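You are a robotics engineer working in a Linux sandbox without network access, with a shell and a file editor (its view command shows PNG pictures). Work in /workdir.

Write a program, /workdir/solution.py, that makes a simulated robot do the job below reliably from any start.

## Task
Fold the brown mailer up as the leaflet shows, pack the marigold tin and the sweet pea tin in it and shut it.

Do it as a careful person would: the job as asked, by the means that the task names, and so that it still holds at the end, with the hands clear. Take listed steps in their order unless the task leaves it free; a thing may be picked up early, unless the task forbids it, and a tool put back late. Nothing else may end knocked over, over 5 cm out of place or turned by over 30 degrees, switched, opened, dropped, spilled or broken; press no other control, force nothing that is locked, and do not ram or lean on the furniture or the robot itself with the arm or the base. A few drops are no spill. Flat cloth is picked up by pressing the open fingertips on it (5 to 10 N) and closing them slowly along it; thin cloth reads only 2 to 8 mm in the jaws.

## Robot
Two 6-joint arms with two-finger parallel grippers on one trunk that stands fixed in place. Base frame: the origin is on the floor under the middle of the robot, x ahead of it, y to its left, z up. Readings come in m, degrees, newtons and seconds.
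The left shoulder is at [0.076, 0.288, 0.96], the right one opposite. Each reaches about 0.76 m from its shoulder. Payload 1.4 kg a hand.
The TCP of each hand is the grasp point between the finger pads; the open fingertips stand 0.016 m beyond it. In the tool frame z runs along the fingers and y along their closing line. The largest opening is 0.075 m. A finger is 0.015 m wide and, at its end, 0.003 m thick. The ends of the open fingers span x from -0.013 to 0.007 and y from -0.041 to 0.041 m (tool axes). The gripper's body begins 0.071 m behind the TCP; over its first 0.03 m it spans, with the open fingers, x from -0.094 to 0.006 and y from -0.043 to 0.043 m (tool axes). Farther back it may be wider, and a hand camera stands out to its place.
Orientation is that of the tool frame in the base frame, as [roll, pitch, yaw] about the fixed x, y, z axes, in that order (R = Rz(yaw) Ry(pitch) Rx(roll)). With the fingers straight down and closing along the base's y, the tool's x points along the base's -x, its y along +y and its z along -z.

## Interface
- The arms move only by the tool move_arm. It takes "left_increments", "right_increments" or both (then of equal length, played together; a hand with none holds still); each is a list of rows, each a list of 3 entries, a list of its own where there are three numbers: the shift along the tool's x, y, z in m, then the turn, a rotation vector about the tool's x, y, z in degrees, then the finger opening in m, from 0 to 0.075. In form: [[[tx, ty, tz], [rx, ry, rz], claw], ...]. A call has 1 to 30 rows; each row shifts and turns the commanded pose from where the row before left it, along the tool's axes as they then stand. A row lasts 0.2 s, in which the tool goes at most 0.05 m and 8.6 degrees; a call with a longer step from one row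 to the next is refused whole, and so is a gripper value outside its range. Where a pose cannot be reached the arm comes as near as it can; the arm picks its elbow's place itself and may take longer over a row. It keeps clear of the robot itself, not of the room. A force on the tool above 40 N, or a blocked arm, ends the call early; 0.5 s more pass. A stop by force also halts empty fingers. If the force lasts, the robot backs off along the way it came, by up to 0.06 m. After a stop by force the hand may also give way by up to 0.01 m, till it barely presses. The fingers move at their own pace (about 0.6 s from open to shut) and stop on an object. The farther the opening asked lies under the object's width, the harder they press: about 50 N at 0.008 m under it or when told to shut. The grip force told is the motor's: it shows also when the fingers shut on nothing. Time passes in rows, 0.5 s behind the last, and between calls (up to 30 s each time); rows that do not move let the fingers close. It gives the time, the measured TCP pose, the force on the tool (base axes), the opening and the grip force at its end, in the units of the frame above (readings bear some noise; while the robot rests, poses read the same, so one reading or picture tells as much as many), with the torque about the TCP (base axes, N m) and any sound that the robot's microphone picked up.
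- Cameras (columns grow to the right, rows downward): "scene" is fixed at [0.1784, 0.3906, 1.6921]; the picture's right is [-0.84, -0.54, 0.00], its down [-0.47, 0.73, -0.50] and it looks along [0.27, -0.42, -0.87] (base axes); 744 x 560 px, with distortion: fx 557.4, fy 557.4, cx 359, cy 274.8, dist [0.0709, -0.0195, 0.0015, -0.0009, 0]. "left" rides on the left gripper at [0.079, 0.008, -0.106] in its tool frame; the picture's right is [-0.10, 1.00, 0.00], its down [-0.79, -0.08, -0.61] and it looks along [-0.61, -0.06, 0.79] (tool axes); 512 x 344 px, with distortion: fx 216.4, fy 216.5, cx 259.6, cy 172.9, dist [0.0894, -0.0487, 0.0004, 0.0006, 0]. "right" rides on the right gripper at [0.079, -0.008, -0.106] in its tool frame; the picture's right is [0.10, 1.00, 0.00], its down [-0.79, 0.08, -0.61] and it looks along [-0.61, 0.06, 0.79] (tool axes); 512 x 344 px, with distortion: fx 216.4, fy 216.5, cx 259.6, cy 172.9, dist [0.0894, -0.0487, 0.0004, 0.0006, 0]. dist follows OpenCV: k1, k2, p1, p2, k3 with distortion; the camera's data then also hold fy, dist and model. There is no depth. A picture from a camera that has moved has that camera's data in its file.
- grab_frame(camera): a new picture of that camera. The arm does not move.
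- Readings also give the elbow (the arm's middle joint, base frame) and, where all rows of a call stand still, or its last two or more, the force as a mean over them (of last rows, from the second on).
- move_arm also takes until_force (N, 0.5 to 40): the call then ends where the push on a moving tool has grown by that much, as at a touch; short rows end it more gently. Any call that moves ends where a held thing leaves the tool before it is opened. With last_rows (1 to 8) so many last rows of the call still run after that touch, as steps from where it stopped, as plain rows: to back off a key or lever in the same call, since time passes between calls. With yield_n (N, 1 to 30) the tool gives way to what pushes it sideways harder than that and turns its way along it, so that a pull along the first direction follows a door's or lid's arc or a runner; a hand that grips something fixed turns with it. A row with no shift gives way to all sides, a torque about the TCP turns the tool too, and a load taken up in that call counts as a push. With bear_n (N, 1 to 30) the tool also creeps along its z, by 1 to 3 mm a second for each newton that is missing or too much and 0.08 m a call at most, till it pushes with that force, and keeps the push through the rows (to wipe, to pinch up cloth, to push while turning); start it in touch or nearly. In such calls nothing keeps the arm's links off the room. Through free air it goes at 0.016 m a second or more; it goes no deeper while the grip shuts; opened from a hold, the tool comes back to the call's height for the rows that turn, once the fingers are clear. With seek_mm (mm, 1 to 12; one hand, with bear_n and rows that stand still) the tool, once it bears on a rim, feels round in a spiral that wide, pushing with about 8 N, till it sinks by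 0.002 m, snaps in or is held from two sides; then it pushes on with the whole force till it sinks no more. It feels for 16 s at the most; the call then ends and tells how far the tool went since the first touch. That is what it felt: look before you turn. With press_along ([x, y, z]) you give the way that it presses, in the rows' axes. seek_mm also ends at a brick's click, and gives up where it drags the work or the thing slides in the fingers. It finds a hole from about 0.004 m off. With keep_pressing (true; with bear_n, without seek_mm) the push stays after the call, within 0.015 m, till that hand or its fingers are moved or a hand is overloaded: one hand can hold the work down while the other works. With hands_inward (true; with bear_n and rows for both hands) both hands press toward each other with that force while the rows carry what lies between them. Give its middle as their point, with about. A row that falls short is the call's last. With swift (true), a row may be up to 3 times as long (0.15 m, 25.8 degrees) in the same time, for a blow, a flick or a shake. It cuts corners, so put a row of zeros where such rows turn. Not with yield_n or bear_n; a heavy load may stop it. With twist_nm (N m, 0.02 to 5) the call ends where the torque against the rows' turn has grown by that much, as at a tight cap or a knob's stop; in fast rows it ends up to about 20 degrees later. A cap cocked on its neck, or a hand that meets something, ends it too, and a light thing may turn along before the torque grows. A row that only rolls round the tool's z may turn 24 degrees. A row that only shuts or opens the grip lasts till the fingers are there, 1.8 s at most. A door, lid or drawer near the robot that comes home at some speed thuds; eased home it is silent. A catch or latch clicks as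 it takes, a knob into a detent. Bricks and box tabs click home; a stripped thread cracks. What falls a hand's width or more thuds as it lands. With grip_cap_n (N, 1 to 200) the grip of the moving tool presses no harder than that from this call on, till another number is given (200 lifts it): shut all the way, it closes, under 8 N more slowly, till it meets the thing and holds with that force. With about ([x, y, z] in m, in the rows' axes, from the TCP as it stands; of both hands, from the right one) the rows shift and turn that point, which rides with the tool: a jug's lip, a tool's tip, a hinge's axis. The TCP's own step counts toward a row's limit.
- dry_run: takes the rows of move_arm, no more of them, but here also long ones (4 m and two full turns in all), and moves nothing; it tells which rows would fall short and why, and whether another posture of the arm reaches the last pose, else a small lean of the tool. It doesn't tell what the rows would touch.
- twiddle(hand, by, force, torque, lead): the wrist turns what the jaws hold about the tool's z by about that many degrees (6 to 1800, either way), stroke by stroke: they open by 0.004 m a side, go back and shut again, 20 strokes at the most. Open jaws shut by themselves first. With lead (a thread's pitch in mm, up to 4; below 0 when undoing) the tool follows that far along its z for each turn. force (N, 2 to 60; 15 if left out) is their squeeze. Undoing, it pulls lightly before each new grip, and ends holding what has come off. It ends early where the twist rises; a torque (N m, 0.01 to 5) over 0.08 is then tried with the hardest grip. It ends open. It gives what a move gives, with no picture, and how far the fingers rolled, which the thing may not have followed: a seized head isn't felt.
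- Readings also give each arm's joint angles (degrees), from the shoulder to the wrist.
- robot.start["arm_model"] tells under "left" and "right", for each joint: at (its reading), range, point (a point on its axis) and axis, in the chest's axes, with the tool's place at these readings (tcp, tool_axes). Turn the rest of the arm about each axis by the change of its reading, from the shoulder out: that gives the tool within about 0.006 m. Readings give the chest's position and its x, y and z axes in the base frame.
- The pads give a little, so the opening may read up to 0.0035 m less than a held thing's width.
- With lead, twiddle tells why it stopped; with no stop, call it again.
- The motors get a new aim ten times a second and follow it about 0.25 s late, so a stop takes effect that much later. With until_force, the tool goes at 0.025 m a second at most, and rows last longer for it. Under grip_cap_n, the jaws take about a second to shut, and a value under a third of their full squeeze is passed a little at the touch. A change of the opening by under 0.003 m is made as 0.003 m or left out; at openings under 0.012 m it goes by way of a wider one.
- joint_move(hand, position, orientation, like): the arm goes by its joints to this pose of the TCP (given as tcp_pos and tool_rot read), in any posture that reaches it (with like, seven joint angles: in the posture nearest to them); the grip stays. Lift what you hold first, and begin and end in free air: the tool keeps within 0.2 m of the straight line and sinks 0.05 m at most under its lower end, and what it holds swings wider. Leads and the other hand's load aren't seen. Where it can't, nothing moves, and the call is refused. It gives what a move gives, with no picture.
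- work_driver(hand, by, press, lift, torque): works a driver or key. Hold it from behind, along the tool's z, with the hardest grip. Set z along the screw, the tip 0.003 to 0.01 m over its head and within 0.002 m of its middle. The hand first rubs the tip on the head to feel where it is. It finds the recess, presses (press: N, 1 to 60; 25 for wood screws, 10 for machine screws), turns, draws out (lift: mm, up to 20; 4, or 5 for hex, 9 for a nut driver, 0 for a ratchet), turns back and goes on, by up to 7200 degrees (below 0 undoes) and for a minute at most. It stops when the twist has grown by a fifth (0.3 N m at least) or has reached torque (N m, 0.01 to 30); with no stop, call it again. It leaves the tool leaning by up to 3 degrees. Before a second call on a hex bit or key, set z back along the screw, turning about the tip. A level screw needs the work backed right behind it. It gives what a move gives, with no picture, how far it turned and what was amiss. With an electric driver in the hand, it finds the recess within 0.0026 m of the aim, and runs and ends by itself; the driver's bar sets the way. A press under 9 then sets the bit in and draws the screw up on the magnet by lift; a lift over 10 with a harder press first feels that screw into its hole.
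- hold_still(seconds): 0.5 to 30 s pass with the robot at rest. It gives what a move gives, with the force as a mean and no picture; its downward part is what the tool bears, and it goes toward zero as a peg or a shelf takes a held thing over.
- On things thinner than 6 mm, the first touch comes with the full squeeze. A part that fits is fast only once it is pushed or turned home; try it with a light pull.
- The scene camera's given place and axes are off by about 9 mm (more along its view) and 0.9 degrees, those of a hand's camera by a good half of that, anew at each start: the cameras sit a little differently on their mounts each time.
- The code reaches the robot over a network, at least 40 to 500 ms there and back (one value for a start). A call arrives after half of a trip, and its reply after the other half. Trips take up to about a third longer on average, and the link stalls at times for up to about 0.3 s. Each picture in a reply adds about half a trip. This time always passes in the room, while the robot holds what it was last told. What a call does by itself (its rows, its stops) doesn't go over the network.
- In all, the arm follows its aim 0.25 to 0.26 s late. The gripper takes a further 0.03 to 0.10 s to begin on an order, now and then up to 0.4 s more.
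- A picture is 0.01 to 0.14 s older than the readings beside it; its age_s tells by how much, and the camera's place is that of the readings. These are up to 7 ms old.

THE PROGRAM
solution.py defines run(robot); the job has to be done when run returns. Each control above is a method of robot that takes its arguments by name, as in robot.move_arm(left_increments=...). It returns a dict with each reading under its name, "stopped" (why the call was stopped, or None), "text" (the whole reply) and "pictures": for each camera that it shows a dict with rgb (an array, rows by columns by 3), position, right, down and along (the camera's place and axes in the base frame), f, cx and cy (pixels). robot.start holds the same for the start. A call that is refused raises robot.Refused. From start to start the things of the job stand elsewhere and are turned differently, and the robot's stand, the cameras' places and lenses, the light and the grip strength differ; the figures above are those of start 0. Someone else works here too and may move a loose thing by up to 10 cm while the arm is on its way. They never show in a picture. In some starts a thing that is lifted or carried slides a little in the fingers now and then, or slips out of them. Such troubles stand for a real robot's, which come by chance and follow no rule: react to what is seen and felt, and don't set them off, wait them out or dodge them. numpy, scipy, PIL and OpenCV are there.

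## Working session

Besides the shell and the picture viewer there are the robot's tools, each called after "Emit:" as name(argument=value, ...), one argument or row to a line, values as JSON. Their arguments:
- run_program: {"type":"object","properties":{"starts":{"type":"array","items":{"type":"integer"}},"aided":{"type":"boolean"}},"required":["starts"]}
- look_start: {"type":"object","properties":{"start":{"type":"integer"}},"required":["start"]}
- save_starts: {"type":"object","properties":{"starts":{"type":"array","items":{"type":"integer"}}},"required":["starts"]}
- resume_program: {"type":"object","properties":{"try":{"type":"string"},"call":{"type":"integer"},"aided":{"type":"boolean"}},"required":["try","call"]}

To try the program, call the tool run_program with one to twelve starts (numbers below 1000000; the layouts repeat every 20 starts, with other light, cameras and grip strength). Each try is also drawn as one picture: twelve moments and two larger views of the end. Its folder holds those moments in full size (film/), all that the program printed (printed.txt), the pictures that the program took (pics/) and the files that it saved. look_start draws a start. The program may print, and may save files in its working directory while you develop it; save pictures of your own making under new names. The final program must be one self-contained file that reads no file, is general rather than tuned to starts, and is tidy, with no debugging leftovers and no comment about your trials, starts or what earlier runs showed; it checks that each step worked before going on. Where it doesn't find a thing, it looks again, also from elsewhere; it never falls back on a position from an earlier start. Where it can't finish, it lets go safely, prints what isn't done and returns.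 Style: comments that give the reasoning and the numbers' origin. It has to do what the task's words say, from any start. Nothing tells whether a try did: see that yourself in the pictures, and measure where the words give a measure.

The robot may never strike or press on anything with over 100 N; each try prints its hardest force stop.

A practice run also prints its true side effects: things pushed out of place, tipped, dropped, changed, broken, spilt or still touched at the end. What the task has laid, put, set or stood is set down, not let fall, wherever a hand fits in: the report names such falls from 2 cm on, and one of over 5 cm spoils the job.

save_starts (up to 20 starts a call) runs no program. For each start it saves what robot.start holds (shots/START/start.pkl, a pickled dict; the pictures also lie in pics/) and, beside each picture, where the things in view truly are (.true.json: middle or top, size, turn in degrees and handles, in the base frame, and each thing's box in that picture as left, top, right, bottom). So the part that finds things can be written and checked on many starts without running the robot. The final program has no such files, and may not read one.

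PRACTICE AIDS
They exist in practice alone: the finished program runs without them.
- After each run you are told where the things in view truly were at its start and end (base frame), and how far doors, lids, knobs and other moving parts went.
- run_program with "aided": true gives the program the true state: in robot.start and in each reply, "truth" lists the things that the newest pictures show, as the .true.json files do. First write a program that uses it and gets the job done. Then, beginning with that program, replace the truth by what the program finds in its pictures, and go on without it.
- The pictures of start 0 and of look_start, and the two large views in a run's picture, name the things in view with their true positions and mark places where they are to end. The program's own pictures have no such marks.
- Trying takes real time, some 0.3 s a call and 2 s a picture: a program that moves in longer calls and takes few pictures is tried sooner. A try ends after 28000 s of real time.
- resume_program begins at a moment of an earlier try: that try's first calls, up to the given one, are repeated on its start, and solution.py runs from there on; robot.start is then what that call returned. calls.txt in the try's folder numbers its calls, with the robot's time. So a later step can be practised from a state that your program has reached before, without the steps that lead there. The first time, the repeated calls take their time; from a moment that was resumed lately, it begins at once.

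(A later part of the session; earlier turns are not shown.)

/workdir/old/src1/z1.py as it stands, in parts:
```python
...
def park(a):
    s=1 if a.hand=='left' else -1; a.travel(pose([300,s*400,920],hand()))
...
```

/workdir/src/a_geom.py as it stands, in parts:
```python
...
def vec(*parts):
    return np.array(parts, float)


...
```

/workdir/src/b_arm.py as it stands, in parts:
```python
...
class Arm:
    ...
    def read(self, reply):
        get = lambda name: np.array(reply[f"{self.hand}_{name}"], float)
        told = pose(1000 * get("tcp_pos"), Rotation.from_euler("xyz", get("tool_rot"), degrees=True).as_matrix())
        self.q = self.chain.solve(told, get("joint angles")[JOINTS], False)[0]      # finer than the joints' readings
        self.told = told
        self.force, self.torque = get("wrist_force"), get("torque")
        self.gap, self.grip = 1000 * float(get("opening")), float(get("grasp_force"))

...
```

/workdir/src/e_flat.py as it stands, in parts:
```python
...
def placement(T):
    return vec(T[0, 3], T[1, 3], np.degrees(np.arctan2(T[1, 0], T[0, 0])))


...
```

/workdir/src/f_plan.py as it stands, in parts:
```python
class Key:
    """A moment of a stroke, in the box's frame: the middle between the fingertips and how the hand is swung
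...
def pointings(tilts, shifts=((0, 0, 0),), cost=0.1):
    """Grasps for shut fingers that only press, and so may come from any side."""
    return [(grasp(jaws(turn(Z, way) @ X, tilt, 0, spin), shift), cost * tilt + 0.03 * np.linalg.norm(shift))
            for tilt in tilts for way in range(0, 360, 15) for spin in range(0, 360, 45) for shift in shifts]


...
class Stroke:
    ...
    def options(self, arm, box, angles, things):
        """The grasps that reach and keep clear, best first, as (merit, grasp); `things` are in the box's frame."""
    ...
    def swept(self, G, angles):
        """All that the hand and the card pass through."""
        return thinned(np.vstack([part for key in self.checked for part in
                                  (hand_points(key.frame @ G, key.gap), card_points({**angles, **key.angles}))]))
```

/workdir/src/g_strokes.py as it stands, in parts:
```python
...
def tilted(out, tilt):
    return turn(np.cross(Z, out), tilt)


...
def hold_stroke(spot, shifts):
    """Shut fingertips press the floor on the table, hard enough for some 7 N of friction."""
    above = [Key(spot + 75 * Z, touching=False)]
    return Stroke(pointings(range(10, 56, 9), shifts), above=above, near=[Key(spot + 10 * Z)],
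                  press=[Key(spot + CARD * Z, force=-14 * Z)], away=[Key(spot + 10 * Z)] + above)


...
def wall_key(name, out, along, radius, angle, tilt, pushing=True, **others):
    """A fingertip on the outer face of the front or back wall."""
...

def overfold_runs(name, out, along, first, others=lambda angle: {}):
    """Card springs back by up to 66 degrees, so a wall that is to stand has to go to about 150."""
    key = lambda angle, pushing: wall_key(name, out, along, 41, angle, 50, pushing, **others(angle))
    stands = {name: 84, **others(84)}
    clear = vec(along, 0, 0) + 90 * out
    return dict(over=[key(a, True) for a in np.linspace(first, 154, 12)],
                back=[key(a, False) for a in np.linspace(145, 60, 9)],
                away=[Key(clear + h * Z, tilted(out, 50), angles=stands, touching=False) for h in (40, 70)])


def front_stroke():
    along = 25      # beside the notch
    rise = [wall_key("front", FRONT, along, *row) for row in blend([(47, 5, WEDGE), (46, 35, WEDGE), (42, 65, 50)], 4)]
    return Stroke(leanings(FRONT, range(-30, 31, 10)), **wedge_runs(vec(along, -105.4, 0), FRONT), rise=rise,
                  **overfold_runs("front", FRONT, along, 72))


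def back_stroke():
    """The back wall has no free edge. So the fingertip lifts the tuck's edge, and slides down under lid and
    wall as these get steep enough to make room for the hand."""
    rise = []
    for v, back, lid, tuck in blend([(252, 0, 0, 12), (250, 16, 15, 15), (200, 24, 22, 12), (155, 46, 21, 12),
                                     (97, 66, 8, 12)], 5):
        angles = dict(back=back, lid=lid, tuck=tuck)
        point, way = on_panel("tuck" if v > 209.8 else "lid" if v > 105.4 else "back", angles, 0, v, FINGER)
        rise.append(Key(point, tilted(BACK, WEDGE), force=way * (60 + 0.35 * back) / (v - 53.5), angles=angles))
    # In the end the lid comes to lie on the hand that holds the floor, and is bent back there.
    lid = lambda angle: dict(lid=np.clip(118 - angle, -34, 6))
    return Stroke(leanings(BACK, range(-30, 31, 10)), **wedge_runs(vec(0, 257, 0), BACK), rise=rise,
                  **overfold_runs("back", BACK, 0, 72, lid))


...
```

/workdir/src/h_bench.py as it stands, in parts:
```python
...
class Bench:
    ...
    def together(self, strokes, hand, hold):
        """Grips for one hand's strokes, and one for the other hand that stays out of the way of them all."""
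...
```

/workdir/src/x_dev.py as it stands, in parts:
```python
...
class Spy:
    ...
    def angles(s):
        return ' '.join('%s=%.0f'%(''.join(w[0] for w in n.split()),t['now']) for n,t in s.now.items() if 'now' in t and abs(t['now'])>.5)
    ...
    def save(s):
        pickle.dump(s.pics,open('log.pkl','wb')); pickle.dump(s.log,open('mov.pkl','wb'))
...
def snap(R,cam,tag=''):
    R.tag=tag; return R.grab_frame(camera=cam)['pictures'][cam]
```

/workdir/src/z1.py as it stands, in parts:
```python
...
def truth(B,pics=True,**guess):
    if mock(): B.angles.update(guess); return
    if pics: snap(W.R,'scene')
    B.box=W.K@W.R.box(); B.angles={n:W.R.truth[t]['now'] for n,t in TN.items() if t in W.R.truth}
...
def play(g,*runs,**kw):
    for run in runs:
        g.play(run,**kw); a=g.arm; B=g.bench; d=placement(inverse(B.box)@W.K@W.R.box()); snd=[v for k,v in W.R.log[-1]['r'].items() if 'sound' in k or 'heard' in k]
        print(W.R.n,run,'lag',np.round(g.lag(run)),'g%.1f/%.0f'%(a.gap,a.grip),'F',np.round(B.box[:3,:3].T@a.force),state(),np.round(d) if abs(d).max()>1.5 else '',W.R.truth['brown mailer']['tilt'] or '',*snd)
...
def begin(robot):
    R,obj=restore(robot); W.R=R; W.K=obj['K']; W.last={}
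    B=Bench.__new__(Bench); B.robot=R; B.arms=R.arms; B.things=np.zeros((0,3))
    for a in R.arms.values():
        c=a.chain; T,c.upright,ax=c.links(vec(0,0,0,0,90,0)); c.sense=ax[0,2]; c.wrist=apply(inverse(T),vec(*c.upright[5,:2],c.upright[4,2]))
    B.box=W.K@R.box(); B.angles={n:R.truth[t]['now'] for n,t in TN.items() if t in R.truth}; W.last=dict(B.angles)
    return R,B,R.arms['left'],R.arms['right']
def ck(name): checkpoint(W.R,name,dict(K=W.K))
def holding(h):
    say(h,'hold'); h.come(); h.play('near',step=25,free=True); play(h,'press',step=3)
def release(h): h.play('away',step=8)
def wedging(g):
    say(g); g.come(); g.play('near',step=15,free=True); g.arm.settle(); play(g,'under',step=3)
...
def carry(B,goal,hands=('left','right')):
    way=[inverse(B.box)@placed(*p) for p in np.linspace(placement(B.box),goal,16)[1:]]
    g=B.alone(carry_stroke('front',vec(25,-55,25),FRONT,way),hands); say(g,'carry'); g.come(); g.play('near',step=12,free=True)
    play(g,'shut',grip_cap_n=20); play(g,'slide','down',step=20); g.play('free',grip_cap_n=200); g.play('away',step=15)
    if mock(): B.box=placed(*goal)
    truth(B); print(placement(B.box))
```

```bash
cd /workdir; cat src/d_cam.py src/e_flat.py src/x_dev.py src/z1.py src/t2.py src/t3.py src/pre.py src/zpre2.txt mk.sh ck.py mock.py; cat old/src1/z1.py
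```

```text
def camera_pose(picture):
    axes = np.c_[picture["right"], picture["down"], picture["along"]]
    return pose(1000 * np.array(picture["position"]), Rotation.from_matrix(axes).as_matrix())


def project(picture, camera, points):
    local = (np.asarray(points, float) - camera[:3, 3]) @ camera[:3, :3]
    depth = np.maximum(local[..., 2], 1)
    x, y = local[..., 0] / depth, local[..., 1] / depth
    k1, k2, p1, p2, k3 = picture["dist"]
    r2 = np.minimum(x * x + y * y, 2.2)       # beyond the picture's corners the polynomial would fold back
    radial = 1 + r2 * (k1 + r2 * (k2 + r2 * k3))
    xd = x * radial + 2 * p1 * x * y + p2 * (r2 + 2 * x * x)
    yd = y * radial + p1 * (r2 + 2 * y * y) + 2 * p2 * x * y
    return np.stack([picture["f"] * xd + picture["cx"], picture["fy"] * yd + picture["cy"]], -1)


def flat_outline():
    """Points on the flat blank's rim, and the way out at each."""
    half = [(10, -105.4), (83.5, -105.4), (110, -103), (133, -88.5), (133, -58), (137.8, -54), (142.7, -51.5),
            (193, -49.5), (193, 49.5), (142.7, 51.5), (137.8, 54), (133, 58), (133, 88.5), (110, 103), (83.5, 105),
            (85, 110), (95, 115.5), (108, 128), (122.5, 152), (122.5, 191), (80, 205), (78, 209.8), (75, 210),
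            (75, 240), (70, 251.5), (57, 257)]
    rim = np.array(half + mirrored(half))
    points, normals = [], []
    for a, b in zip(rim, np.roll(rim, -1, 0)):
        length, t = np.linalg.norm(b - a), unit(b - a)
        for s in np.arange(2, length - 2, 3) if length >= 8 else []:
            points.append(vec(*(a + t * s), CARD))
            normals.append(vec(t[1], -t[0], 0))
    return np.array(points), np.array(normals)


def brownness(picture):
    rgb = cv2.GaussianBlur(picture["rgb"].astype(np.float32), (0, 0), 0.7)
    return (rgb[..., 0] - rgb[..., 2]) / (rgb.sum(2) + 30), rgb.max(2)


def fit_flat(picture, camera, reaches=(25, 15, 8, 4, 3, 3)):
    """The camera's pose in the flat blank's frame, the number of rim points used and their median miss."""
    brown, bright = brownness(picture)
    points, normals = flat_outline()
    guess = camera
    for reach in reaches:
        at = project(picture, camera, points)
        along = project(picture, camera, points + np.cross(Z, normals)) - at
        out = np.c_[along[:, 1], -along[:, 0]] / (np.linalg.norm(along, axis=1)[:, None] + 1e-9)
        out *= np.sign(((project(picture, camera, points + normals) - at) * out).sum(1))[:, None]
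        steps = np.arange(-reach - 2, reach + 2.01, 0.25)
        line = (at[:, None] + steps[None, :, None] * out[:, None]).transpose(2, 0, 1)[::-1]
        profile, light = map_coordinates(brown, line, order=1, cval=np.nan), map_coordinates(bright, line, order=1)
        drop = np.nan_to_num(profile[:, :-8] - profile[:, 8:])
        drop[np.minimum(light[:, :-8], light[:, 8:]) < 70] = 0
        good = drop.max(1) > 0.05
        found = at + steps[4:-4][drop.argmax(1)][:, None] * out

        def misses(x):
            moved = nudge(camera, x)
            return np.r_[((project(picture, moved, points[good]) - found[good]) * out[good]).sum(1),
                         difference(guess, moved) / vec(20, 20, 20, 6, 6, 6)]

        best = least_squares(misses, np.zeros(6), loss="cauchy", f_scale=max(0.5, reach / 6), x_scale=[3, 3, 3, 1, 1, 1])
        camera = nudge(camera, best.x)
    return camera, good.sum(), np.median(abs(best.fun))


def fingertip_marks(gap):
    """The fingertips' corners that stand highest in the hand camera's picture, in the tool's frame."""
    return np.array([[6.2, side * (gap / 2 + 1.2), 16] for side in (-1, 1)])


def find_fingertip(picture, near):
    grey = picture["rgb"].astype(np.float32).mean(2)
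    x, y = np.round(near).astype(int)
    patch = cv2.resize(grey[y - 16:y + 26, x - 16:x + 16], None, fx=4, fy=4, interpolation=cv2.INTER_CUBIC)
    dark = patch < (np.percentile(patch[-24:], 12) + np.median(patch[:24])) / 2
    labels = cv2.connectedComponents(dark.astype(np.uint8))[1]
    if not labels[-1].any():
        return near
    finger = labels == np.bincount(labels[-1][labels[-1] > 0]).argmax()
    top = np.argmax(finger.sum(1) >= 6)
    return vec(x - 16 + (np.nonzero(finger[top:top + 6])[1].mean() + 0.5) / 4 - 0.5, y - 16 + top / 4 - 0.5)


def placed(x, y, yaw):
    return pose(vec(x, y, TABLE), turn(Z, yaw))


def placement(T):
    return vec(T[0, 3], T[1, 3], np.degrees(np.arctan2(T[1, 0], T[0, 0])))


def calibrate(arms, views, boxes, touches):
    """Fits joint offsets, camera mounts and the blank's places to all views of the flat blank."""
    def unpack(x):
        offsets = {arm: x[13 * k:13 * k + 6] for k, arm in enumerate(arms)}
        mounts = {arm: nudge(arm.given_mount, x[13 * k + 6:13 * k + 12]) for k, arm in enumerate(arms)}
        return offsets, mounts, [placed(*p) for p in x[13 * len(arms):].reshape(-1, 3)]

    def misses(x):
        offsets, mounts, places = unpack(x)
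        out = [x[:13 * len(arms)] / np.tile([1.5, 1.5, 1.5, 2.5, 2.5, 2.5, 4, 4, 4, 0.7, 0.7, 0.7, 2], len(arms))]
        for view in views:
            arm = view["arm"]
            seen = places[view["place"]] @ view["camera"] @ inverse(mounts[arm])
            out.append(difference(arm.chain.forward(view["q"] + offsets[arm]), seen) / vec(1, 1, 1, 0.3, 0.3, 0.3))
            out.append((project(view["picture"], mounts[arm], fingertip_marks(view["gap"])) - view["tips"]).ravel() / 1.5)
        for arm, q, height in touches:
            out.append([(apply(arm.chain.forward(q + offsets[arm]), (16 + x[13 * arms.index(arm) + 12]) * Z)[2] - height) / 0.3])
        return np.concatenate(out)

    first = [np.r_[arm.offset, difference(arm.given_mount, arm.mount), arm.extra] for arm in arms]
    best = least_squares(misses, np.concatenate(first + [placement(box) for box in boxes]), loss="soft_l1", f_scale=2)
    offsets, mounts, places = unpack(best.x)
    for arm in arms:
        arm.offset, arm.mount, arm.extra = offsets[arm], mounts[arm], best.x[13 * arms.index(arm) + 12]
    return places, best.fun


import pickle, base64, zlib
np.set_printoptions(precision=1, suppress=True, linewidth=200)
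class Spy:
    def __init__(s, robot): s.r=robot; s.start=robot.start; s.Refused=robot.Refused; s.n=0; s.log=[]; s.pics=[]; s.truth={}; s.arms={}; s.note(robot.start); s.tag=''
    def note(s, r):
        s.now={t['name'].replace('brown mailer ',''):t for t in r.get('truth') or []}; s.truth.update(s.now)
    def __getattr__(s, name):
        f=getattr(s.r,name)
        def g(**kw):
            r=f(**kw); s.n+=1; s.note(r)
            if name=='grab_frame':
                s.pics.append(dict(cam=kw['camera'],tag=s.tag,n=s.n,pic=r['pictures'][kw['camera']],truth=dict(s.truth),fresh=list(s.now),arms={h:dict(q=a.q.copy(),told=a.told.copy(),T=a.pose(),gap=a.gap,mount=getattr(a,'mount',None)) for h,a in s.arms.items()}))
            elif name!='dry_run':
                s.log.append(dict(n=s.n,name=name,kw={k:v for k,v in kw.items() if 'incr' not in k},hand=[k[:-11] for k in kw if 'incr' in k],cmd={h:a.command.copy() for h,a in s.arms.items()},aim={h:a.aim.copy() for h,a in s.arms.items()},way={h:a.way.copy() for h,a in s.arms.items()},r={k:v for k,v in r.items() if k not in('truth','text','pictures')}))
            return r
        return g
    def angles(s):
        return ' '.join('%s=%.0f'%(''.join(w[0] for w in n.split()),t['now']) for n,t in s.now.items() if 'now' in t and abs(t['now'])>.5)
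    def box(s):
        m=s.truth['brown mailer']; return pose([m['centre'][0]*1e3,m['centre'][1]*1e3,740],turn(Z,s.yaw()))
    def yaw(s):
        y=s.truth['brown mailer']['yaw']; ys=[y]
        for n,o in(('back wall',0),('front wall',180),('left outer wall',-90),('right outer wall',90),('lid',0),('tuck flap',0)):
            if n in s.now: a=s.now[n]['axis']; ys.append(y+(np.degrees(np.arctan2(a[1],a[0]))+o-y+180)%360-180)
        return np.median(ys)
    def save(s):
        pickle.dump(s.pics,open('log.pkl','wb')); pickle.dump(s.log,open('mov.pkl','wb'))
def hand(yaw=0, lean=(0,0)):
    return from_rotvec([-lean[1],lean[0],0])@turn(Z,yaw)@np.diag([-1.,1,-1])
def tip(p,R,pt=(0,0,16)): return pose(np.array(p,float)-R@np.array(pt,float),R)
def checkpoint(R,name,obj):
    arms={h:{k:v for k,v in a.__dict__.items() if k not in('robot','chain')}|{'chain':a.chain.__dict__} for h,a in R.arms.items()}
    pickle.dump(dict(n=R.n,arms=arms,obj=obj,truth=R.truth),open('ck_%s.pkl'%name,'wb')); print('CK',name,R.n)
def restore(robot):
    ck=pickle.loads(zlib.decompress(base64.b64decode(CK))); R=Spy(robot); R.n=ck['n']; R.truth={**ck['truth'],**R.truth}
    for h,d in ck['arms'].items():
        a=Arm.__new__(Arm); a.__dict__.update(d); a.robot=R; a.push=np.r_[a.push,0,0,0][:6]; a.chain=Chain.__new__(Chain); a.chain.__dict__.update(d['chain']); R.arms[h]=a
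    return R,ck['obj']
def snap(R,cam,tag=''):
    R.tag=tag; return R.grab_frame(camera=cam)['pictures'][cam]
class W: pass
def mock(): return type(W.R.r).__name__=='Mock'
TN={'front':'front wall','back':'back wall','lid':'lid','tuck':'tuck flap'}
for s_ in('left','right'): TN.update({s_+' outer':s_+' outer wall',s_+' top':s_+' wall top',s_+' inner':s_+' inner wall',s_+' wing':s_+' lid wing',s_+' front ear':s_+' front ear',s_+' back ear':s_+' back ear'})
def short(n): return ''.join(w[0] for w in n.split())
def truth(B,pics=True,**guess):
    if mock(): B.angles.update(guess); return
    if pics: snap(W.R,'scene')
    B.box=W.K@W.R.box(); B.angles={n:W.R.truth[t]['now'] for n,t in TN.items() if t in W.R.truth}
def state():
    R=W.R; return ' '.join('%s=%.0f'%(short(n),R.truth[t]['now']) for n,t in TN.items() if t in R.now and abs(R.truth[t]['now']-W.last.get(n,0))>1.5 and not W.last.update({n:R.truth[t]['now']}))
def play(g,*runs,**kw):
    for run in runs:
        g.play(run,**kw); a=g.arm; B=g.bench; d=placement(inverse(B.box)@W.K@W.R.box()); snd=[v for k,v in W.R.log[-1]['r'].items() if 'sound' in k or 'heard' in k]
        print(W.R.n,run,'lag',np.round(g.lag(run)),'g%.1f/%.0f'%(a.gap,a.grip),'F',np.round(B.box[:3,:3].T@a.force),state(),np.round(d) if abs(d).max()>1.5 else '',W.R.truth['brown mailer']['tilt'] or '',*snd)
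def say(g,tag=''):
    R=g.G[:3,:3]; print(tag,g.arm.hand,'up',np.round(-R[:,2],2).tolist(),'x',np.round(R[:,0],1).tolist(),'at',np.round(apply(g.G,16*Z)))
def begin(robot):
    R,obj=restore(robot); W.R=R; W.K=obj['K']; W.last={}
    B=Bench.__new__(Bench); B.robot=R; B.arms=R.arms; B.things=np.zeros((0,3))
    for a in R.arms.values():
        c=a.chain; T,c.upright,ax=c.links(vec(0,0,0,0,90,0)); c.sense=ax[0,2]; c.wrist=apply(inverse(T),vec(*c.upright[5,:2],c.upright[4,2]))
    B.box=W.K@R.box(); B.angles={n:R.truth[t]['now'] for n,t in TN.items() if t in R.truth}; W.last=dict(B.angles)
    return R,B,R.arms['left'],R.arms['right']
def ck(name): checkpoint(W.R,name,dict(K=W.K))
def holding(h):
    say(h,'hold'); h.come(); h.play('near',step=25,free=True); play(h,'press',step=3)
def release(h): h.play('away',step=8)
def wedging(g):
    say(g); g.come(); g.play('near',step=15,free=True); g.arm.settle(); play(g,'under',step=3)
def prise(B,name,edge,out,L,hands=('left','right')):
    g=B.alone(prise_stroke(name,vec(*edge,0),out,L),hands); say(g,name); g.come()
    g.play('near',step=20,free=True); g.arm.settle(); play(g,'land',step=3); play(g,'shut',step=5); play(g,'start','lift',swing=2.5); g.play('free'); play(g,'away',step=8); truth(B,False,**{name:12})
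def carry(B,goal,hands=('left','right')):
    way=[inverse(B.box)@placed(*p) for p in np.linspace(placement(B.box),goal,16)[1:]]
    g=B.alone(carry_stroke('front',vec(25,-55,25),FRONT,way),hands); say(g,'carry'); g.come(); g.play('near',step=12,free=True)
    play(g,'shut',grip_cap_n=20); play(g,'slide','down',step=20); g.play('free',grip_cap_n=200); g.play('away',step=15)
    if mock(): B.box=placed(*goal)
    truth(B); print(placement(B.box))
def run(robot):
    R=Spy(robot); A={h:Arm(R,h) for h in('left','right')}; R.arms=A
    try:
        M=R.box(); views=[]; touches=[]; c=M[:3,3]
        for h,a in A.items():
            s=1 if h=='left' else -1
            r=R.joint_move(hand=h,position=[.3,s*.4,.92],orientation=[180,0,180]); a.read(r); a.command=pose([300,s*400,920],hand()); a.aim=a.chain.solve(a.command,a.q)[0]
        for h,a in A.items():
            s=1 if h=='left' else -1
            tw=unit(a.chain.points[0][:2]-c[:2]); sd=vec(-tw[1],tw[0])
            for p,z,yaw,lean in(((0,0),90,0,tw*5),((0,60),50,-70,tw*10+sd*25),((80,0),50,70,tw*10-sd*25),((20,0),50,0,tw*35),((-30,100),50,-40,tw*0),((100,60),40,30,tw*10)):
                T=tip(c+vec(p[0],s*p[1],z),hand(yaw-(0 if s>0 else -20),lean))
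                if a.joints_for(T,a.chain.home)[1]>1: print('unreach',h,p); continue
                a.travel(T); pic=snap(R,h,'cal')
                C,n,e=fit_flat(pic,inverse(M)@a.pose()@a.mount)
                views.append(dict(arm=a,q=a.q,camera=C,place=0,picture=pic,gap=a.gap,tips=np.array([find_fingertip(pic,x) for x in project(pic,a.mount,fingertip_marks(a.gap))])))
                (M,),res=calibrate(list(A.values()),views,[M],touches); a.aim=a.q.copy() if 0 else a.aim
                print(h,n,round(e,2),end='; ')
            a.travel(M@tip((0,0,40),M[:3,:3].T@hand()),opening=0); a.move(M@tip((0,0,12),M[:3,:3].T@hand(0,tw*0)),free=True); a.settle()
            a.move(M@tip((0,0,1.6),M[:3,:3].T@hand(0,tw*0)),push=vec(0,0,-3),step=3)
            print('touch',apply(inverse(M)@a.pose(),16*Z),a.force)
            touches.append((a,a.q,TABLE+CARD)); (M,),res=calibrate(list(A.values()),views,[M],touches)
            print(a.extra,a.offset,difference(a.given_mount,a.mount),placement(M))
            a.move(nudge(a.goal(),vec(0,0,8,0,0,0)),step=4); a.move(nudge(a.goal(),vec(0,0,80,0,0,0)),opening=75)
            a.travel(pose([300,s*400,920],hand()))
        print(np.sqrt(((res[26:26+10*len(views)].reshape(-1,10)*vec(1,1,1,.3,.3,.3,1.5,1.5,1.5,1.5))**2).mean(0)),res[-2:]*.3); pickle.dump(([dict(v,arm=v['arm'].hand) for v in views],[(a.hand,q,z) for a,q,z in touches]),open('cal.pkl','wb'))
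        checkpoint(R,'cal',M)
    finally: R.save()
def run(robot):
    R,B,L,Rt=begin(robot)
    try:
        (g,),h=B.together([back_stroke()],'left',hold_stroke(vec(0,0,0),[(u,v,0) for u in(-30,0,30) for v in(-15,0,15)]))
        holding(h); wedging(g); play(g,'rise'); snap(R,'scene'); play(g,'over'); snap(R,'scene'); play(g,'back','away'); truth(B,back=84,lid=-15); release(h)
        B.park(Rt); B.park(L); truth(B); print({k:round(v) for k,v in B.angles.items()}); ck('back')
        carry(B,(350,60,-90)); B.park(Rt); B.park(L); truth(B); ck('canon')
    finally: R.save()
import sys,glob,json; sys.path.insert(0,'/workdir/dev')
for f in sorted(glob.glob('/workdir/src/[a-w]_*.py'))+['/workdir/src/x_dev.py']: exec(compile(open(f).read(),f,'exec'))
from sheet import sheet
def start(s): return pickle.load(open(f'/workdir/shots/{s}/start.pkl','rb'))
def rdir(run): return sorted(glob.glob(f'/workdir/runs/{int(run):03d}_*'))[0] if str(run).isdigit() else sorted(glob.glob(f'/workdir/runs/{run}*'))[0]
< truncated lines 240-253 >
...       G=stroke.grasps[k]; cl=[]
        for key in stroke.checked:
            T=key.frame@G; pts=np.vstack([card_points({**angles,**key.angles}),things]); pts=pts[pts[:,2]>4]
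            if key.touching: pts=pts[np.linalg.norm(pts[:,None]-apply(T,[(0,s*key.gap/2,16) for s in(-1,1)]),axis=2).min(1)>17]
            cl.append((round(hand_clearance(T,key.gap,pts)),names[id(key)])); cl.append((round(apply(T,HAND_CORNERS[:-1])[:,2].min()),'table '+names[id(key)]))
        ps=np.array([box@key.frame@G for key in stroke.keys]); s=arm.slack(ps); j=s.argmin()
        out.append((min(min(cl)[0],sl[k]),'up',np.round(-G[:3,2],2).tolist(),'x',np.round(G[:3,0],1).tolist(),'slack %.0f at %s'%(sl[k],names[id(stroke.keys[j])]),np.round(arm.chain.rough(ps[j])[0]),sorted(cl)[:3]))
    for o in sorted(out,key=lambda o:-o[0])[:n]: print(*o[1:])
#!/bin/bash
cd /workdir/src; cat [a-w]_*.py x_dev.py "$@" > ../solution.py
import sys,glob,base64,zlib,pickle
d=sorted(glob.glob('/workdir/runs/%03d_*%s'%(int(sys.argv[1]),sys.argv[3] if len(sys.argv)>3 else '')))[0]; b=open(d+'/ck_%s.pkl'%sys.argv[2],'rb').read()
open('/workdir/src/y_ck.py','w').write('CK=%r\n'%base64.b64encode(zlib.compress(b)).decode()); print(d,pickle.loads(b)['n'])
# kinematic stand-in: catches Python errors and unreachable poses before a real try
import sys,os,pickle,runpy,io,contextlib,numpy as np
from scipy.spatial.transform import Rotation
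g=runpy.run_path('/workdir/solution.py'); ck=pickle.loads(g['zlib'].decompress(g['base64'].b64decode(g['CK'])))
st=pickle.load(open('/workdir/shots/17/start.pkl','rb'))
class Mock:
    mock=True; Refused=Exception
    def __init__(s):
        s.T={h:d['command'].copy() for h,d in ck['arms'].items()}; s.q={h:d['q'].copy() for h,d in ck['arms'].items()}; s.op={h:d['opening']/1e3 for h,d in ck['arms'].items()}
        s.ch={}
        for h,d in ck['arms'].items(): c=g['Chain'].__new__(g['Chain']); c.__dict__.update(d['chain']); s.ch[h]=c
        s.start=s.reply()
    def reply(s):
        r=dict(stopped=None,text='',t=0,truth=list(ck['truth'].values()))
        for h,T in s.T.items():
            s.q[h]=s.ch[h].solve(T,s.q[h],False)[0]
            r.update({h+'_tcp_pos':T[:3,3]/1e3,h+'_tool_rot':Rotation.from_matrix(T[:3,:3]).as_euler('xyz',degrees=True),h+'_joint angles':np.insert(s.q[h],2,0),h+'_wrist_force':[0,0,0],h+'_torque':[0,0,0],h+'_opening':s.op[h],h+'_grasp_force':0})
        return r
    def move_arm(s,**kw):
        for h in s.T:
            for t,r,o in kw.get(h+'_increments',[]):
                assert np.linalg.norm(t)<=.05 and np.linalg.norm(r)<=8.6 and 0<=o<=.075,(t,r,o)
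                s.T[h]=s.T[h]@g['pose'](np.array(t)*1e3,g['from_rotvec'](r)); s.op[h]=o; s.q[h]=s.ch[h].solve(s.T[h],s.q[h],False)[0]
        return s.reply()
    def hold_still(s,**kw): return s.reply()
    def dry_run(s,**kw): return {}
    def grab_frame(s,camera): return dict(pictures={camera:st['pictures'][camera]},truth=list(ck['truth'].values()))
os.makedirs('/tmp/mock',exist_ok=True); os.chdir('/tmp/mock'); b=io.StringIO()
g['Arm'].settle=lambda s,tolerance=0:None; g['Arm'].learn=lambda s,b:None
try:
    with contextlib.redirect_stdout(b): g['run'](Mock())
    print('mock ok', [l for l in b.getvalue().split('\n') if l and not l[0].isdigit()][:30])
except BaseException:
    print(b.getvalue()[-300:]); import traceback; e=sys.exc_info(); print([(f.name,f.line[:110]) for f in traceback.extract_tb(e[2])][1:3],repr(e[1]))
class W: pass
def boxnow(): return W.K@W.R.box()
def jaws(o,tilt=0,lean=0,flip=1):
    # tool y = flip*o ; tilt>0 leans the top toward +o ; lean>0 leans the top toward Z x o
    o=np.array(o,float); y=flip*o; R=np.c_[np.cross(y,-Z),y,-Z]
    return turn(np.cross(Z,o),tilt)@turn(o,-lean)@R
def best_flip(a,M,make):
    sc={}
    for f in(1,-1):
        m=1e9; q=a.chain.home
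        for T in make(f):
            q,miss=a.joints_for(M@T,q); m=min(m,-miss*10 if miss>1 else np.minimum(q-a.chain.limits[:,0],a.chain.limits[:,1]-q)[5])
        sc[f]=m
    f=max(sc,key=sc.get)
    if sc[f]<0: print('UNREACH',sc)
    return f
def rep(a,tag,pt=(0,0,16)):
    M=boxnow(); print(W.R.n,tag,apply(inverse(M)@a.pose(),pt),'gap %.1f/%.0f'%(a.gap,a.grip),'F',M[:3,:3].T@a.force,W.R.angles(),placement(inverse(W.M0)@M),W.R.truth['brown mailer']['tilt'] or '')
def up(a,dz=80,opening=None):
    a.move(nudge(a.goal(),vec(0,0,8,0,0,0)),step=4); a.move(nudge(a.goal(),vec(0,0,dz-8,0,0,0)),opening=opening,free=True)
def park(a):
    s=1 if a.hand=='left' else -1; a.travel(pose([300,s*400,920],hand()))
def lift_edge(a,E,o,L,phi=35,c=5,F=8,cap=4,tag='',pics=False):
    M=boxnow(); E=vec(*E,0); o=vec(*o,0); ex=16+a.extra
    I=E+(c-75)*o+CARD*Z
    def P(f,gap,t): return tip(I,jaws(o,-t,0,f),(0,-f*gap/2,ex))
    f=best_flip(a,M,lambda f:[P(f,75,-1.2),P(f,60,phi)])
    T=P(f,75,-1.2)
    a.travel(M@nudge(T,vec(0,0,60,0,0,0)),75); a.move(M@nudge(T,vec(0,0,10,0,0,0)),free=True); a.settle(); snap(W.R,a.hand,tag+' above')
    a.move(M@T,force=-F*Z,step=3); rep(a,'down',(0,f*37.5,ex))
    g=75-c-4
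    a.move(M@P(f,g,-1.2),opening=g,force=-F*Z,step=2); rep(a,'closed',(0,f*g/2,ex))
    at=vec(0,-f*g/2,16); b=75-c-L
    a.move(M@P(f,g,-1.2),opening=0,force=-F*Z,grip_cap_n=cap); rep(a,'capped',(0,f*g/2,ex))
    for ts in(np.linspace(2,10,3),np.linspace(13,phi*.7,4),np.linspace(phi*.78,phi,4)):
        th=[t+np.degrees(np.arcsin(b/L*sin(t))) for t in ts]; gs=[np.sqrt(L*L+b*b+2*L*b*cos(x))-2 for x in th]
        a.move([M@P(f,g,t) for g,t in zip(gs,ts)],force=-F*Z,at=at,swing=2.5); rep(a,'tilt%.0f'%ts[-1],(0,f*gs[-1]/2,ex))
    if pics: snap(W.R,a.hand,tag+' tilted'); snap(W.R,'scene',tag+' tilted')
    a.move(M@P(f,75,phi),opening=75,force=-.5*F*Z,at=at,step=3,grip_cap_n=200)
    up(a,60); rep(a,'rest')
def begin(robot):
    R,obj=restore(robot); W.R=R
    if isinstance(obj,dict): W.K,W.M0=obj['K'],obj['M0']
    else: W.K=obj@inverse(R.box()); W.M0=obj
    return R,R.arms['left'],R.arms['right']
def ck(name): checkpoint(W.R,name,dict(K=W.K,M0=W.M0))

def margin(a,Ts):
    q=a.chain.home; m=1e9
    for T in Ts:
        q,miss=a.joints_for(T,q)
        if miss>1: return -miss
        d=np.minimum(q-a.chain.limits[:,0],a.chain.limits[:,1]-q); m=min(m,d[5]/3,d[3],d[4],d[2])
        x=apply(T,[[0,0,0],[95,0,-106],[-94,0,-71],[0,43,-71],[0,-43,-71]])[:,0]; m=min(m,(min(x[0]-60,x.min())-135)/3)
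    return m
def choose(a,make,leans=(0,10,-10,20,-20,30,-30,40,-40),flips=(1,-1),need=2):
    for l in leans:
        m,f=max((margin(a,make(f,l)),f) for f in flips)
        if m>need: return f,l
    raise Trouble('no posture')
def corner(R):
    # x of the fingertip's lowest corner
    return -6*np.clip(R[2,0]*8,-1,1)
def tipat(p,R,y,ex): return tip(p-corner(R)*unit(R[:,0]*vec(1,1,0))*-1,R,(corner(R),y,ex))
def drag(a,goal,F=8,spot=(0,0),gap=75,angs=(90,)):
    M=boxnow(); p0=placement(M); p1=np.array(goal,float); ex=16+a.extra
    n=int(max(np.linalg.norm(p1[:2]-p0[:2])/12,abs(p1[2]-p0[2])/4))+1
    Ms=[placed(*p) for p in np.linspace(p0,p1,n+1)]
    mk=lambda f,l:tipat(vec(*spot,CARD),jaws((cos(angs[0]),sin(angs[0]),0),0,l,f),0,ex)
    f,l=choose(a,lambda f,l:[Mk@mk(f,l) for Mk in Ms[::3]+Ms[-1:]]); T=mk(f,l); print('drag',f,l)
    a.travel(M@nudge(T,vec(0,0,60,0,0,0)),gap); a.move(M@nudge(T,vec(0,0,8,0,0,0)),free=True); a.settle()
    a.move(M@T,force=-F*Z,step=3)
    a.move([Mk@T for Mk in Ms[1:]],force=-F*Z,step=14); rep(a,'dragged')
    up(a,70); print(placement(boxnow()))
    if type(W.R.r).__name__=='Mock': W.K=Ms[-1]@inverse(W.R.box())
def hold(a,p,o,tilt=26,F=10,gap=0,**kw):
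    M=boxnow(); ex=16+a.extra; o=vec(*o,0)
    P=lambda f,l:tipat(vec(*p,CARD),jaws(o,tilt,l,f),f*(gap/2+2.3),ex)
    T=P(*choose(a,lambda f,l:[M@P(f,l),M@nudge(P(f,l),vec(0,0,70,0,0,0))],**kw))
    a.travel(M@nudge(T,vec(0,0,70,0,0,0)),gap); a.move(M@nudge(T,vec(0,0,8,0,0,0)),free=True); a.settle()
    a.move(M@T,force=-F*Z,step=3); rep(a,'hold')
def catch(a,E,o,tilt=20,gap=30,dz=6,di=12,c=5,also=(),**kw):
    # outer finger's pad, leaning outward
    M=boxnow(); E=vec(*E,0); o=vec(*o,0); ex=16+a.extra
    Q=lambda f,l,p,t=tilt,g=gap:tipat(vec(*p),jaws(o,t,l,f),f*g/2,ex)
    f,l=choose(a,lambda f,l:[M@Q(f,l,E+c*o)]+[M@Q(f,l,p,t) for p,t in also],**kw); pt=vec(0,f*gap/2,ex); ow=M[:3,:3]@o; z0=2.3*sin(tilt)*Z
    P=lambda p,t=tilt,g=gap:M@Q(f,l,p,t,g); print('catch',f,l)
    a.travel(P(E+c*o+50*Z),gap); a.move(P(E+c*o+8*Z),free=True); a.settle()
    a.move(P(E+c*o-dz*Z),step=3); rep(a,'down',pt)
    a.move(P(E-di*o-dz*Z),step=3); rep(a,'in',pt)
    a.move(P(E-di*o+4*Z),step=2); rep(a,'unload',pt)
    return M,f,pt,P
def look_flat(a,M,tag=''):
    pic=snap(W.R,a.hand,tag)
    if type(W.R.r).__name__=='Mock': return M
    C,n,e=fit_flat(pic,inverse(M)@a.pose()@a.mount,(12,6,3,3)); Ml=a.pose()@a.mount@inverse(C)
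    return Ml
def catch_test(a,E,o,tilt,di,dz=4,gap=30,c=4,lean=0,M=None,rise=(2,12),sp=1):
    E=vec(*E,0); o=vec(*o,0); ex=16+a.extra
    Q=lambda f,l,p,t=tilt,g=gap:tipat(vec(*p),jaws(o,t,l,f),f*g/2,ex)
    f,l=choose(a,lambda f,l:[M@Q(f,l,E+c*o)],leans=(lean,)); pt=vec(corner(Q(f,l,E)[:3,:3]),f*gap/2,ex)
    P=lambda p:M@Q(f,l,p); out=[]
    def note(): out.append('%s %.0f|%.0f'%((apply(inverse(M)@a.pose(),pt)-E)[1:],(M[:3,:3].T@a.force)[1],W.R.truth['front wall']['now']))
    a.move(P(E+c*o+8*Z),gap,free=True); a.settle()
    a.move(P(E+c*o-dz*Z),step=3)
    a.move(P(E-di*o-dz*Z),step=3); note()
    a.move(P(E-di*o+rise[0]*Z),step=sp); note()
    a.move(P(E-di*o+rise[1]*Z),step=2); note()
    W.R.hold_still(seconds=2); note()
    print('t%d di%d l%d'%(tilt,di,lean),*out)
    a.move(P(E+8*o+12*Z),step=4)
def catch2(a,M,E,o,L,tilt=12,di=20,gap=30,c=4,dz=4,top=20,also=(),**kw):
    E=vec(*E,0); o=vec(*o,0); ex=16+a.extra
    Q=lambda f,l,p,t=tilt,g=gap:tipat(vec(*p),jaws(o,t,l,f),f*g/2,ex)
    f,l=choose(a,lambda f,l:[M@Q(f,l,E+c*o)]+[M@Q(f,l,p,t) for p,t in also],**kw); pt=vec(corner(Q(f,l,E)[:3,:3]),f*gap/2,ex)
    P=lambda p,t=tilt,g=gap:M@Q(f,l,p,t,g)
    def at(): d=apply(inverse(M)@a.pose(),pt)-E; return vec(-d@o,d[2])
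    a.travel(P(E+c*o+50*Z),gap); a.move(P(E+c*o+8*Z),free=True); a.settle()
    a.move(P(E+c*o-dz*Z),step=3); a.move(P(E-di*o-dz*Z),step=3); a.move(P(E-di*o+2*Z),step=1); out=[at()]
    z=2
    for k in range(6):
        now=at()
        if now[1]>top-3: break
        z+=min(8,top-now[1]); zz=min(top,now[1]+8); a.move(P(E-(di+(L-np.sqrt(L*L-zz*zz))-max(0,zz-8)*.5)*o+z*Z),step=2); out.append(at())
    print('catch',f,l,*out,W.R.angles())
    return P,pt
def arc(P,H,o,r,a0,a1,t0,t1=None,n=None):
    n=n or int(abs(a1-a0)/8)+1; o=vec(*o,0); H=vec(*H,.8); t1=t0 if t1 is None else t1; r0,r1=(r,r) if np.isscalar(r) else r
    return [P(H+rr*(cos(x)*o+sin(x)*Z)+.8*(sin(x)*o-cos(x)*Z),t) for x,t,rr in zip(np.linspace(a0,a1,n+1),np.linspace(t0,t1,n+1),np.linspace(r0,r1,n+1))][1:]
def catch_fine(a,E,o,tilt,di,M,dz=4,gap=30,c=4,lean=0,zs=(-2,0,2,4,6,8,10,12,14,16),name='front wall'):
    E=vec(*E,0); o=vec(*o,0); ex=16+a.extra
    Q=lambda f,l,p,t=tilt,g=gap:tipat(vec(*p),jaws(o,t,l,f),f*g/2,ex)
    f,l=choose(a,lambda f,l:[M@Q(f,l,E+c*o)],leans=(lean,)); pt=vec(corner(Q(f,l,E)[:3,:3]),f*gap/2,ex)
    P=lambda p:M@Q(f,l,p); out=[]
    def note():
        d=apply(inverse(M)@a.pose(),pt)-E; ang=W.R.truth[name]['now']; e=d
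        if type(W.R.r).__name__!='Mock':
            pic=snap(W.R,a.hand); C,n,er=fit_flat(pic,inverse(M)@a.pose()@a.mount,(6,3,3)); e=apply(C@inverse(a.mount),pt)-E
        out.append('(%.1f %.1f|%.1f %.1f|%.1f)'%(-d@o,d[2],-e@o,e[2],ang)); return -d@o<7 and ang<7
    a.move(P(E+c*o+8*Z),gap,free=True); a.settle(); note()
    a.move(P(E+c*o-dz*Z),step=3); note()
    a.move(P(E-di*o-dz*Z),step=3); note()
    for z in zs:
        a.move(P(E-di*o+z*Z),step=1)
        if not note(): break
    print('t%d di%d l%d'%(tilt,di,lean),*out)
    a.move(P(E+8*o+14*Z),step=4)
def pinch(a,M,E,o,L,names,tilts=(8,16,24,32),c=5,F=14,bias=2.6,b=-2,Fin=2,look=True,**kw):
    E=vec(*E,0); o=vec(*o,0); ex=16+a.extra; g0=L+b; g1=g0+14
    def Q(f,l,gap,t,I): return tipat(I,jaws(o,t,l,f),-f*(gap/2+2.3),ex)
    t0=bias-np.degrees(CARD/g0); I0=E-(g0+2.3)*o+CARD*Z
    f,l=choose(a,lambda f,l:[M@Q(f,l,g1,t0,I0),M@Q(f,l,g0,-tilts[-1],I0)],**kw)
    out=[]
    def note():
        d=apply(inverse(M)@a.pose(),vec(corner(Q(f,l,75,0,I0)[:3,:3]),f*a.gap/2,ex))-E
        out.append('(%.1f %.1f g%.1f/%.0f %s)'%(-d@o,d[2],a.gap,a.grip,'+'.join('%.0f'%W.R.truth[n]['now'] for n in names)))
    P=lambda g:Q(f,l,g,t0,E+(max(0,c-(g1-g))-g-2.3)*o+CARD*Z); T=P(g1)
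    if np.linalg.norm(difference(a.goal(),M@T)[:3])>50: a.travel(M@nudge(T,vec(0,0,50,0,0,0)),g1)
    a.move(M@nudge(T,vec(0,0,20,0,0,0)),g1,free=True)
    if look: M=placed(*placement(look_flat(a,M)))
    a.move(M@nudge(T,vec(0,0,9,0,0,0)),free=True); a.settle()
    a.move(M@T,force=-F*Z,step=3); note()
    gs=np.linspace(g1,g0,5)[1:]; a.move([M@P(g) for g in gs],opening=gs,force=-F*Z,step=5); note()
    at=vec(0,-f*g0/2,16); ow=M[:3,:3]@o
    for t in tilts:
        a.move(M@Q(f,l,g0,-t,I0),force=-.7*F*Z-Fin*ow,at=at,swing=2.5); note()
    a.move(M@Q(f,l,g1+6,-t,I0),opening=g1+6,force=-4*Z,at=at,step=8)
    a.move(nudge(a.goal(),vec(0,0,12,0,0,0)),step=4); note()
    print('pinch',names[0],f,l,'F',F,'b',b,*out)
def flatten(a,M,p):
    T=a.goal(); T=pose(apply(M,vec(*p,0)),T[:3,:3]); T=T@pose(vec(0,0,-16))
    a.move(nudge(T,vec(0,0,15,0,0,0)),0); a.move(T,force=-4*Z,step=5); a.move(nudge(T,vec(0,0,20,0,0,0)),step=6)

def wedge(a,M,E,o,tilt=40,gap=30,c=6,di=12,z=1.5,also=(),**kw):
    E=vec(*E,0); o=vec(*o,0); ex=16+a.extra
    Q=lambda f,l,p,t=tilt,g=gap:tipat(vec(*p),jaws(o,t,l,f),f*(g/2+2.3),ex)
    f,l=choose(a,lambda f,l:[M@Q(f,l,E+c*o)]+[M@Q(f,l,p,t) for p,t in also],**kw); pt=vec(corner(Q(f,l,E)[:3,:3]),f*(gap/2+2.3),ex)
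    P=lambda p,t=tilt,g=gap:M@Q(f,l,p,t,g)
    a.travel(P(E+(c+4)*o+50*Z),gap); a.move(P(E+(c+4)*o+8*Z),free=True); a.move(P(E+c*o+z*Z),free=True); a.settle(); rep(a,'before',pt)
    a.move(P(E-di*.6*o+z*Z),step=3); rep(a,'under',pt)
    return P,pt
def sweep(a,M,P,pt,H,o,r,a0,a1,t0,t1=None,tau=lambda x:45+.35*x,tag='',rad=0):
    path=arc(P,H,o,r,a0,a1,t0,t1); xs=np.linspace(a0,a1,len(path)+1)[1:]; o3=vec(*o,0); rr=np.mean(r)
    fs=[M[:3,:3]@(tau(x)/rr*(-sin(x)*o3+cos(x)*Z)-rad*(cos(x)*o3+sin(x)*Z)) for x in xs]
    a.move(path,force=np.array(fs),at=pt,step=6)
    d=apply(inverse(M)@a.pose(),pt)-vec(*H,.8); print('  r %.0f ang %.0f'%(np.hypot(d@o3,d[2]),np.degrees(np.arctan2(d[2],d@o3))),end=' '); rep(a,tag or '%d'%a1,pt)
def mock(): return type(W.R.r).__name__=='Mock'
def pusher(a,M,o,pts,**kw):
    # closed fingers; pts: (point, tilt) that must be reachable
    o=vec(*o,0); ex=16+a.extra
    Q=lambda f,l,p,t:tipat(vec(*p),jaws(o,t,l,f),0,ex)
    f,l=choose(a,lambda f,l:[M@Q(f,l,p,t) for p,t in pts],**kw); print('pusher',f,l)
    return (lambda p,t:M@Q(f,l,p,t)),vec(0,0,ex)
def polar(H,o,r,x): return vec(*H,.8)+r*(cos(x)*vec(*o,0)+sin(x)*Z)
```

```bash
cd /workdir; python3 - <<'E'
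import re
p='src/g_strokes.py'; s=open(p).read()
old=s[s.index('def overfold_runs'):s.index('def front_stroke')]
new='''def overfold_runs(name, out, along, first, others=lambda angle: {}):
    """Card springs back by up to 66 degrees, so a wall that is to stand has to go to about 150."""
    key = lambda angle, pushing: wall_key(name, out, along, 41, angle, 50, pushing, **others(angle))
    stands = {name: 86, **others(86)}
    back = [key(a, False) for a in np.linspace(145, 65, 9)]
    for left in back[-3:]:
        left.angles = stands
    clear = vec(along, 0, 0) + 90 * out
    return dict(over=[key(a, True) for a in np.linspace(first, 154, 12)], back=back,
                away=[Key(clear + h * Z, tilted(out, 50), angles=stands, touching=False) for h in (40, 70)])


'''
open(p,'w').write(s.replace(old,new))
E
./mk.sh y_ck.py z1.py t3.py; python3 mock.py | tail -3; cat src/zpre2.txt; cat src/pre.py | tail -5
```

```text
[('run', "(g,),h=B.together([back_stroke()],'left',hold_stroke(vec(0,0,0),[(u,v,0) for u in(-30,0,30) for v in(-15,0,15)"), ('together', 'raise Trouble("there is no room for the hand that holds the box")')] Trouble('there is no room for the hand that holds the box')
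exec(open('/workdir/src/pre.py').read()); exec(open('/workdir/src/y_ck.py').read()); exec(open('/workdir/src/z1.py').read())
class Nob:
    Refused=Exception
    def __init__(s): s.start={}
R,B,L,Rt=begin(Nob())
def why(stroke,arm,box=None,angles=None,things=np.zeros((0,3)),n=3):
    box=B.box if box is None else box; angles=B.angles if angles is None else angles
    sl=stroke.slack(arm,box); names={id(k):'%s%d'%(r,i) for r,ks in stroke.runs.items() for i,k in enumerate(ks)}; out=[]
    for k in np.argsort(-(np.minimum(sl,12)-stroke.costs))[:400]:
        G=stroke.grasps[k]; cl=[]
        for key in stroke.checked:
            T=key.frame@G; pts=np.vstack([card_points({**angles,**key.angles}),things]); pts=pts[pts[:,2]>4]
            if key.touching: pts=pts[np.linalg.norm(pts[:,None]-apply(T,[(0,s*key.gap/2,16) for s in(-1,1)]),axis=2).min(1)>17]
            cl.append((round(hand_clearance(T,key.gap,pts)),names[id(key)])); cl.append((round(apply(T,HAND_CORNERS[:-1])[:,2].min()),'table '+names[id(key)]))
        ps=np.array([box@key.frame@G for key in stroke.keys]); s=arm.slack(ps); j=s.argmin()
        out.append((min(min(cl)[0],sl[k]),'up',np.round(-G[:3,2],2).tolist(),'x',np.round(G[:3,0],1).tolist(),'slack %.0f at %s'%(sl[k],names[id(stroke.keys[j])]),np.round(arm.chain.rough(ps[j])[0]),sorted(cl)[:3]))
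    for o in sorted(out,key=lambda o:-o[0])[:n]: print(*o[1:])
def rdir(run): return sorted(glob.glob(f'/workdir/runs/{int(run):03d}_*'))[0] if str(run).isdigit() else sorted(glob.glob(f'/workdir/runs/{run}*'))[0]
def movs(run): return pickle.load(open(rdir(run)+'/mov.pkl','rb'))
def load(run): return pickle.load(open(rdir(run)+'/log.pkl','rb'))
class Fake:
    def __init__(s,n): s.start=start(n)
```

```bash
cd /workdir; cat > /tmp/q.py <<'E'
exec(open('/workdir/src/zpre2.txt').read())
st=back_stroke(); print(placement(B.box),{k:round(v) for k,v in B.angles.items() if abs(v)>1})
f=B.options(st,['left'],B.box)
for m,a,G in f:
    print(round(m),np.round(-G[:3,2],2),np.round(G[:3,0],1))
    sw=st.swept(G,B.angles)
    h=hold_stroke(vec(0,0,0),[(u,v,0) for u in(-60,-30,0,30,60) for v in(-15,0,15)])
    why(h,Rt,things=sw,n=2)
E
python3 /tmp/q.py
```

```text
[351.9 114.  -10.3] {'front': 87, 'tuck': 11, 'left front ear': -20, 'right wing': 13, 'right front ear': -20}
4 [-0.3 -0.   0.9] [-0.9  0.  -0.3]
up [-0.12, -0.12, 0.98] x [1.0, -0.0, 0.1] slack 14 at away1 [  68.   43.   82.   47.   96. -102.] [(-16, 'press0'), (-15, 'near0'), (-9, 'away1')]
up [-0.09, -0.15, 0.98] x [0.9, -0.5, 0.0] slack 20 at away1 [ 67.  47.  74.  50.  93. -73.] [(-18, 'press0'), (-16, 'near0'), (-13, 'away1')]
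2 [-0.5 -0.   0.9] [-0.9  0.  -0.5]
up [-0.12, -0.12, 0.98] x [1.0, -0.0, 0.1] slack 14 at away1 [  68.   43.   82.   47.   96. -102.] [(-16, 'press0'), (-15, 'near0'), (-9, 'away1')]
up [-0.09, -0.15, 0.98] x [0.9, -0.5, 0.0] slack 20 at away1 [ 67.  47.  74.  50.  93. -73.] [(-18, 'press0'), (-16, 'near0'), (-13, 'away1')]
```

```bash
cd /workdir; python3 ck.py 34 set; python3 - <<'E'
p='src/g_strokes.py'; s=open(p).read()
s=s.replace("pointings(range(10, 56, 9), shifts)","pointings(range(0, 56, 11), shifts)")
s=s.replace("""    # In the end the lid comes to lie on the hand that holds the floor, and is bent back there.
    lid = lambda angle: dict(lid=np.clip(118 - angle, -34, 6))""","""    # In the end the lid comes to lie on the hand that holds the floor, and gives a little there.
    lid = lambda angle: dict(lid=np.clip(132 - angle, -22, 6), tuck=np.clip(140 - angle, -14, 11))""")
open(p,'w').write(s)
E
cat > src/t3.py <<'E'
def run(robot):
    R,B,L,Rt=begin(robot)
    try:
        B.park(Rt); B.park(L); truth(B); print(placement(B.box))
        (g,),h=B.together([back_stroke()],'left',hold_stroke(vec(0,-32,0),[(u,v,0) for u in(-30,0,30) for v in(-6,0,10)]))
        holding(h); wedging(g); play(g,'rise'); snap(R,'scene'); play(g,'over'); snap(R,'scene'); play(g,'back','away'); truth(B,back=86,lid=-5); release(h)
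        B.park(Rt); B.park(L); truth(B); print({k:round(v) for k,v in B.angles.items()}); ck('back')
        (g,),h=B.together([front_stroke()],'right',hold_stroke(vec(0,5,0),[(u,v,0) for u in(-30,0,30) for v in(-5,0,5)]))
        holding(h); wedging(g); play(g,'rise'); play(g,'over'); snap(R,'scene'); play(g,'back','away'); truth(B,front=86); release(h)
        B.park(Rt); B.park(L); truth(B); print({k:round(v) for k,v in B.angles.items()}); ck('front')
        carry(B,(350,60,-90)); B.park(Rt); B.park(L); truth(B); ck('canon')
    finally: R.save()
E
./mk.sh y_ck.py z1.py t3.py; time python3 mock.py | tail -3
```

```text
/workdir/runs/034_start17 150
[351.9 114.  -10.3]

[('run', "(g,),h=B.together([back_stroke()],'left',hold_stroke(vec(0,-32,0),[(u,v,0) for u in(-30,0,30) for v in(-6,0,10"), ('together', 'raise Trouble("there is no room for the hand that holds the box")')] Trouble('there is no room for the hand that holds the box')
real	0m5.180s
user	0m5.203s
sys	0m0.103s
```

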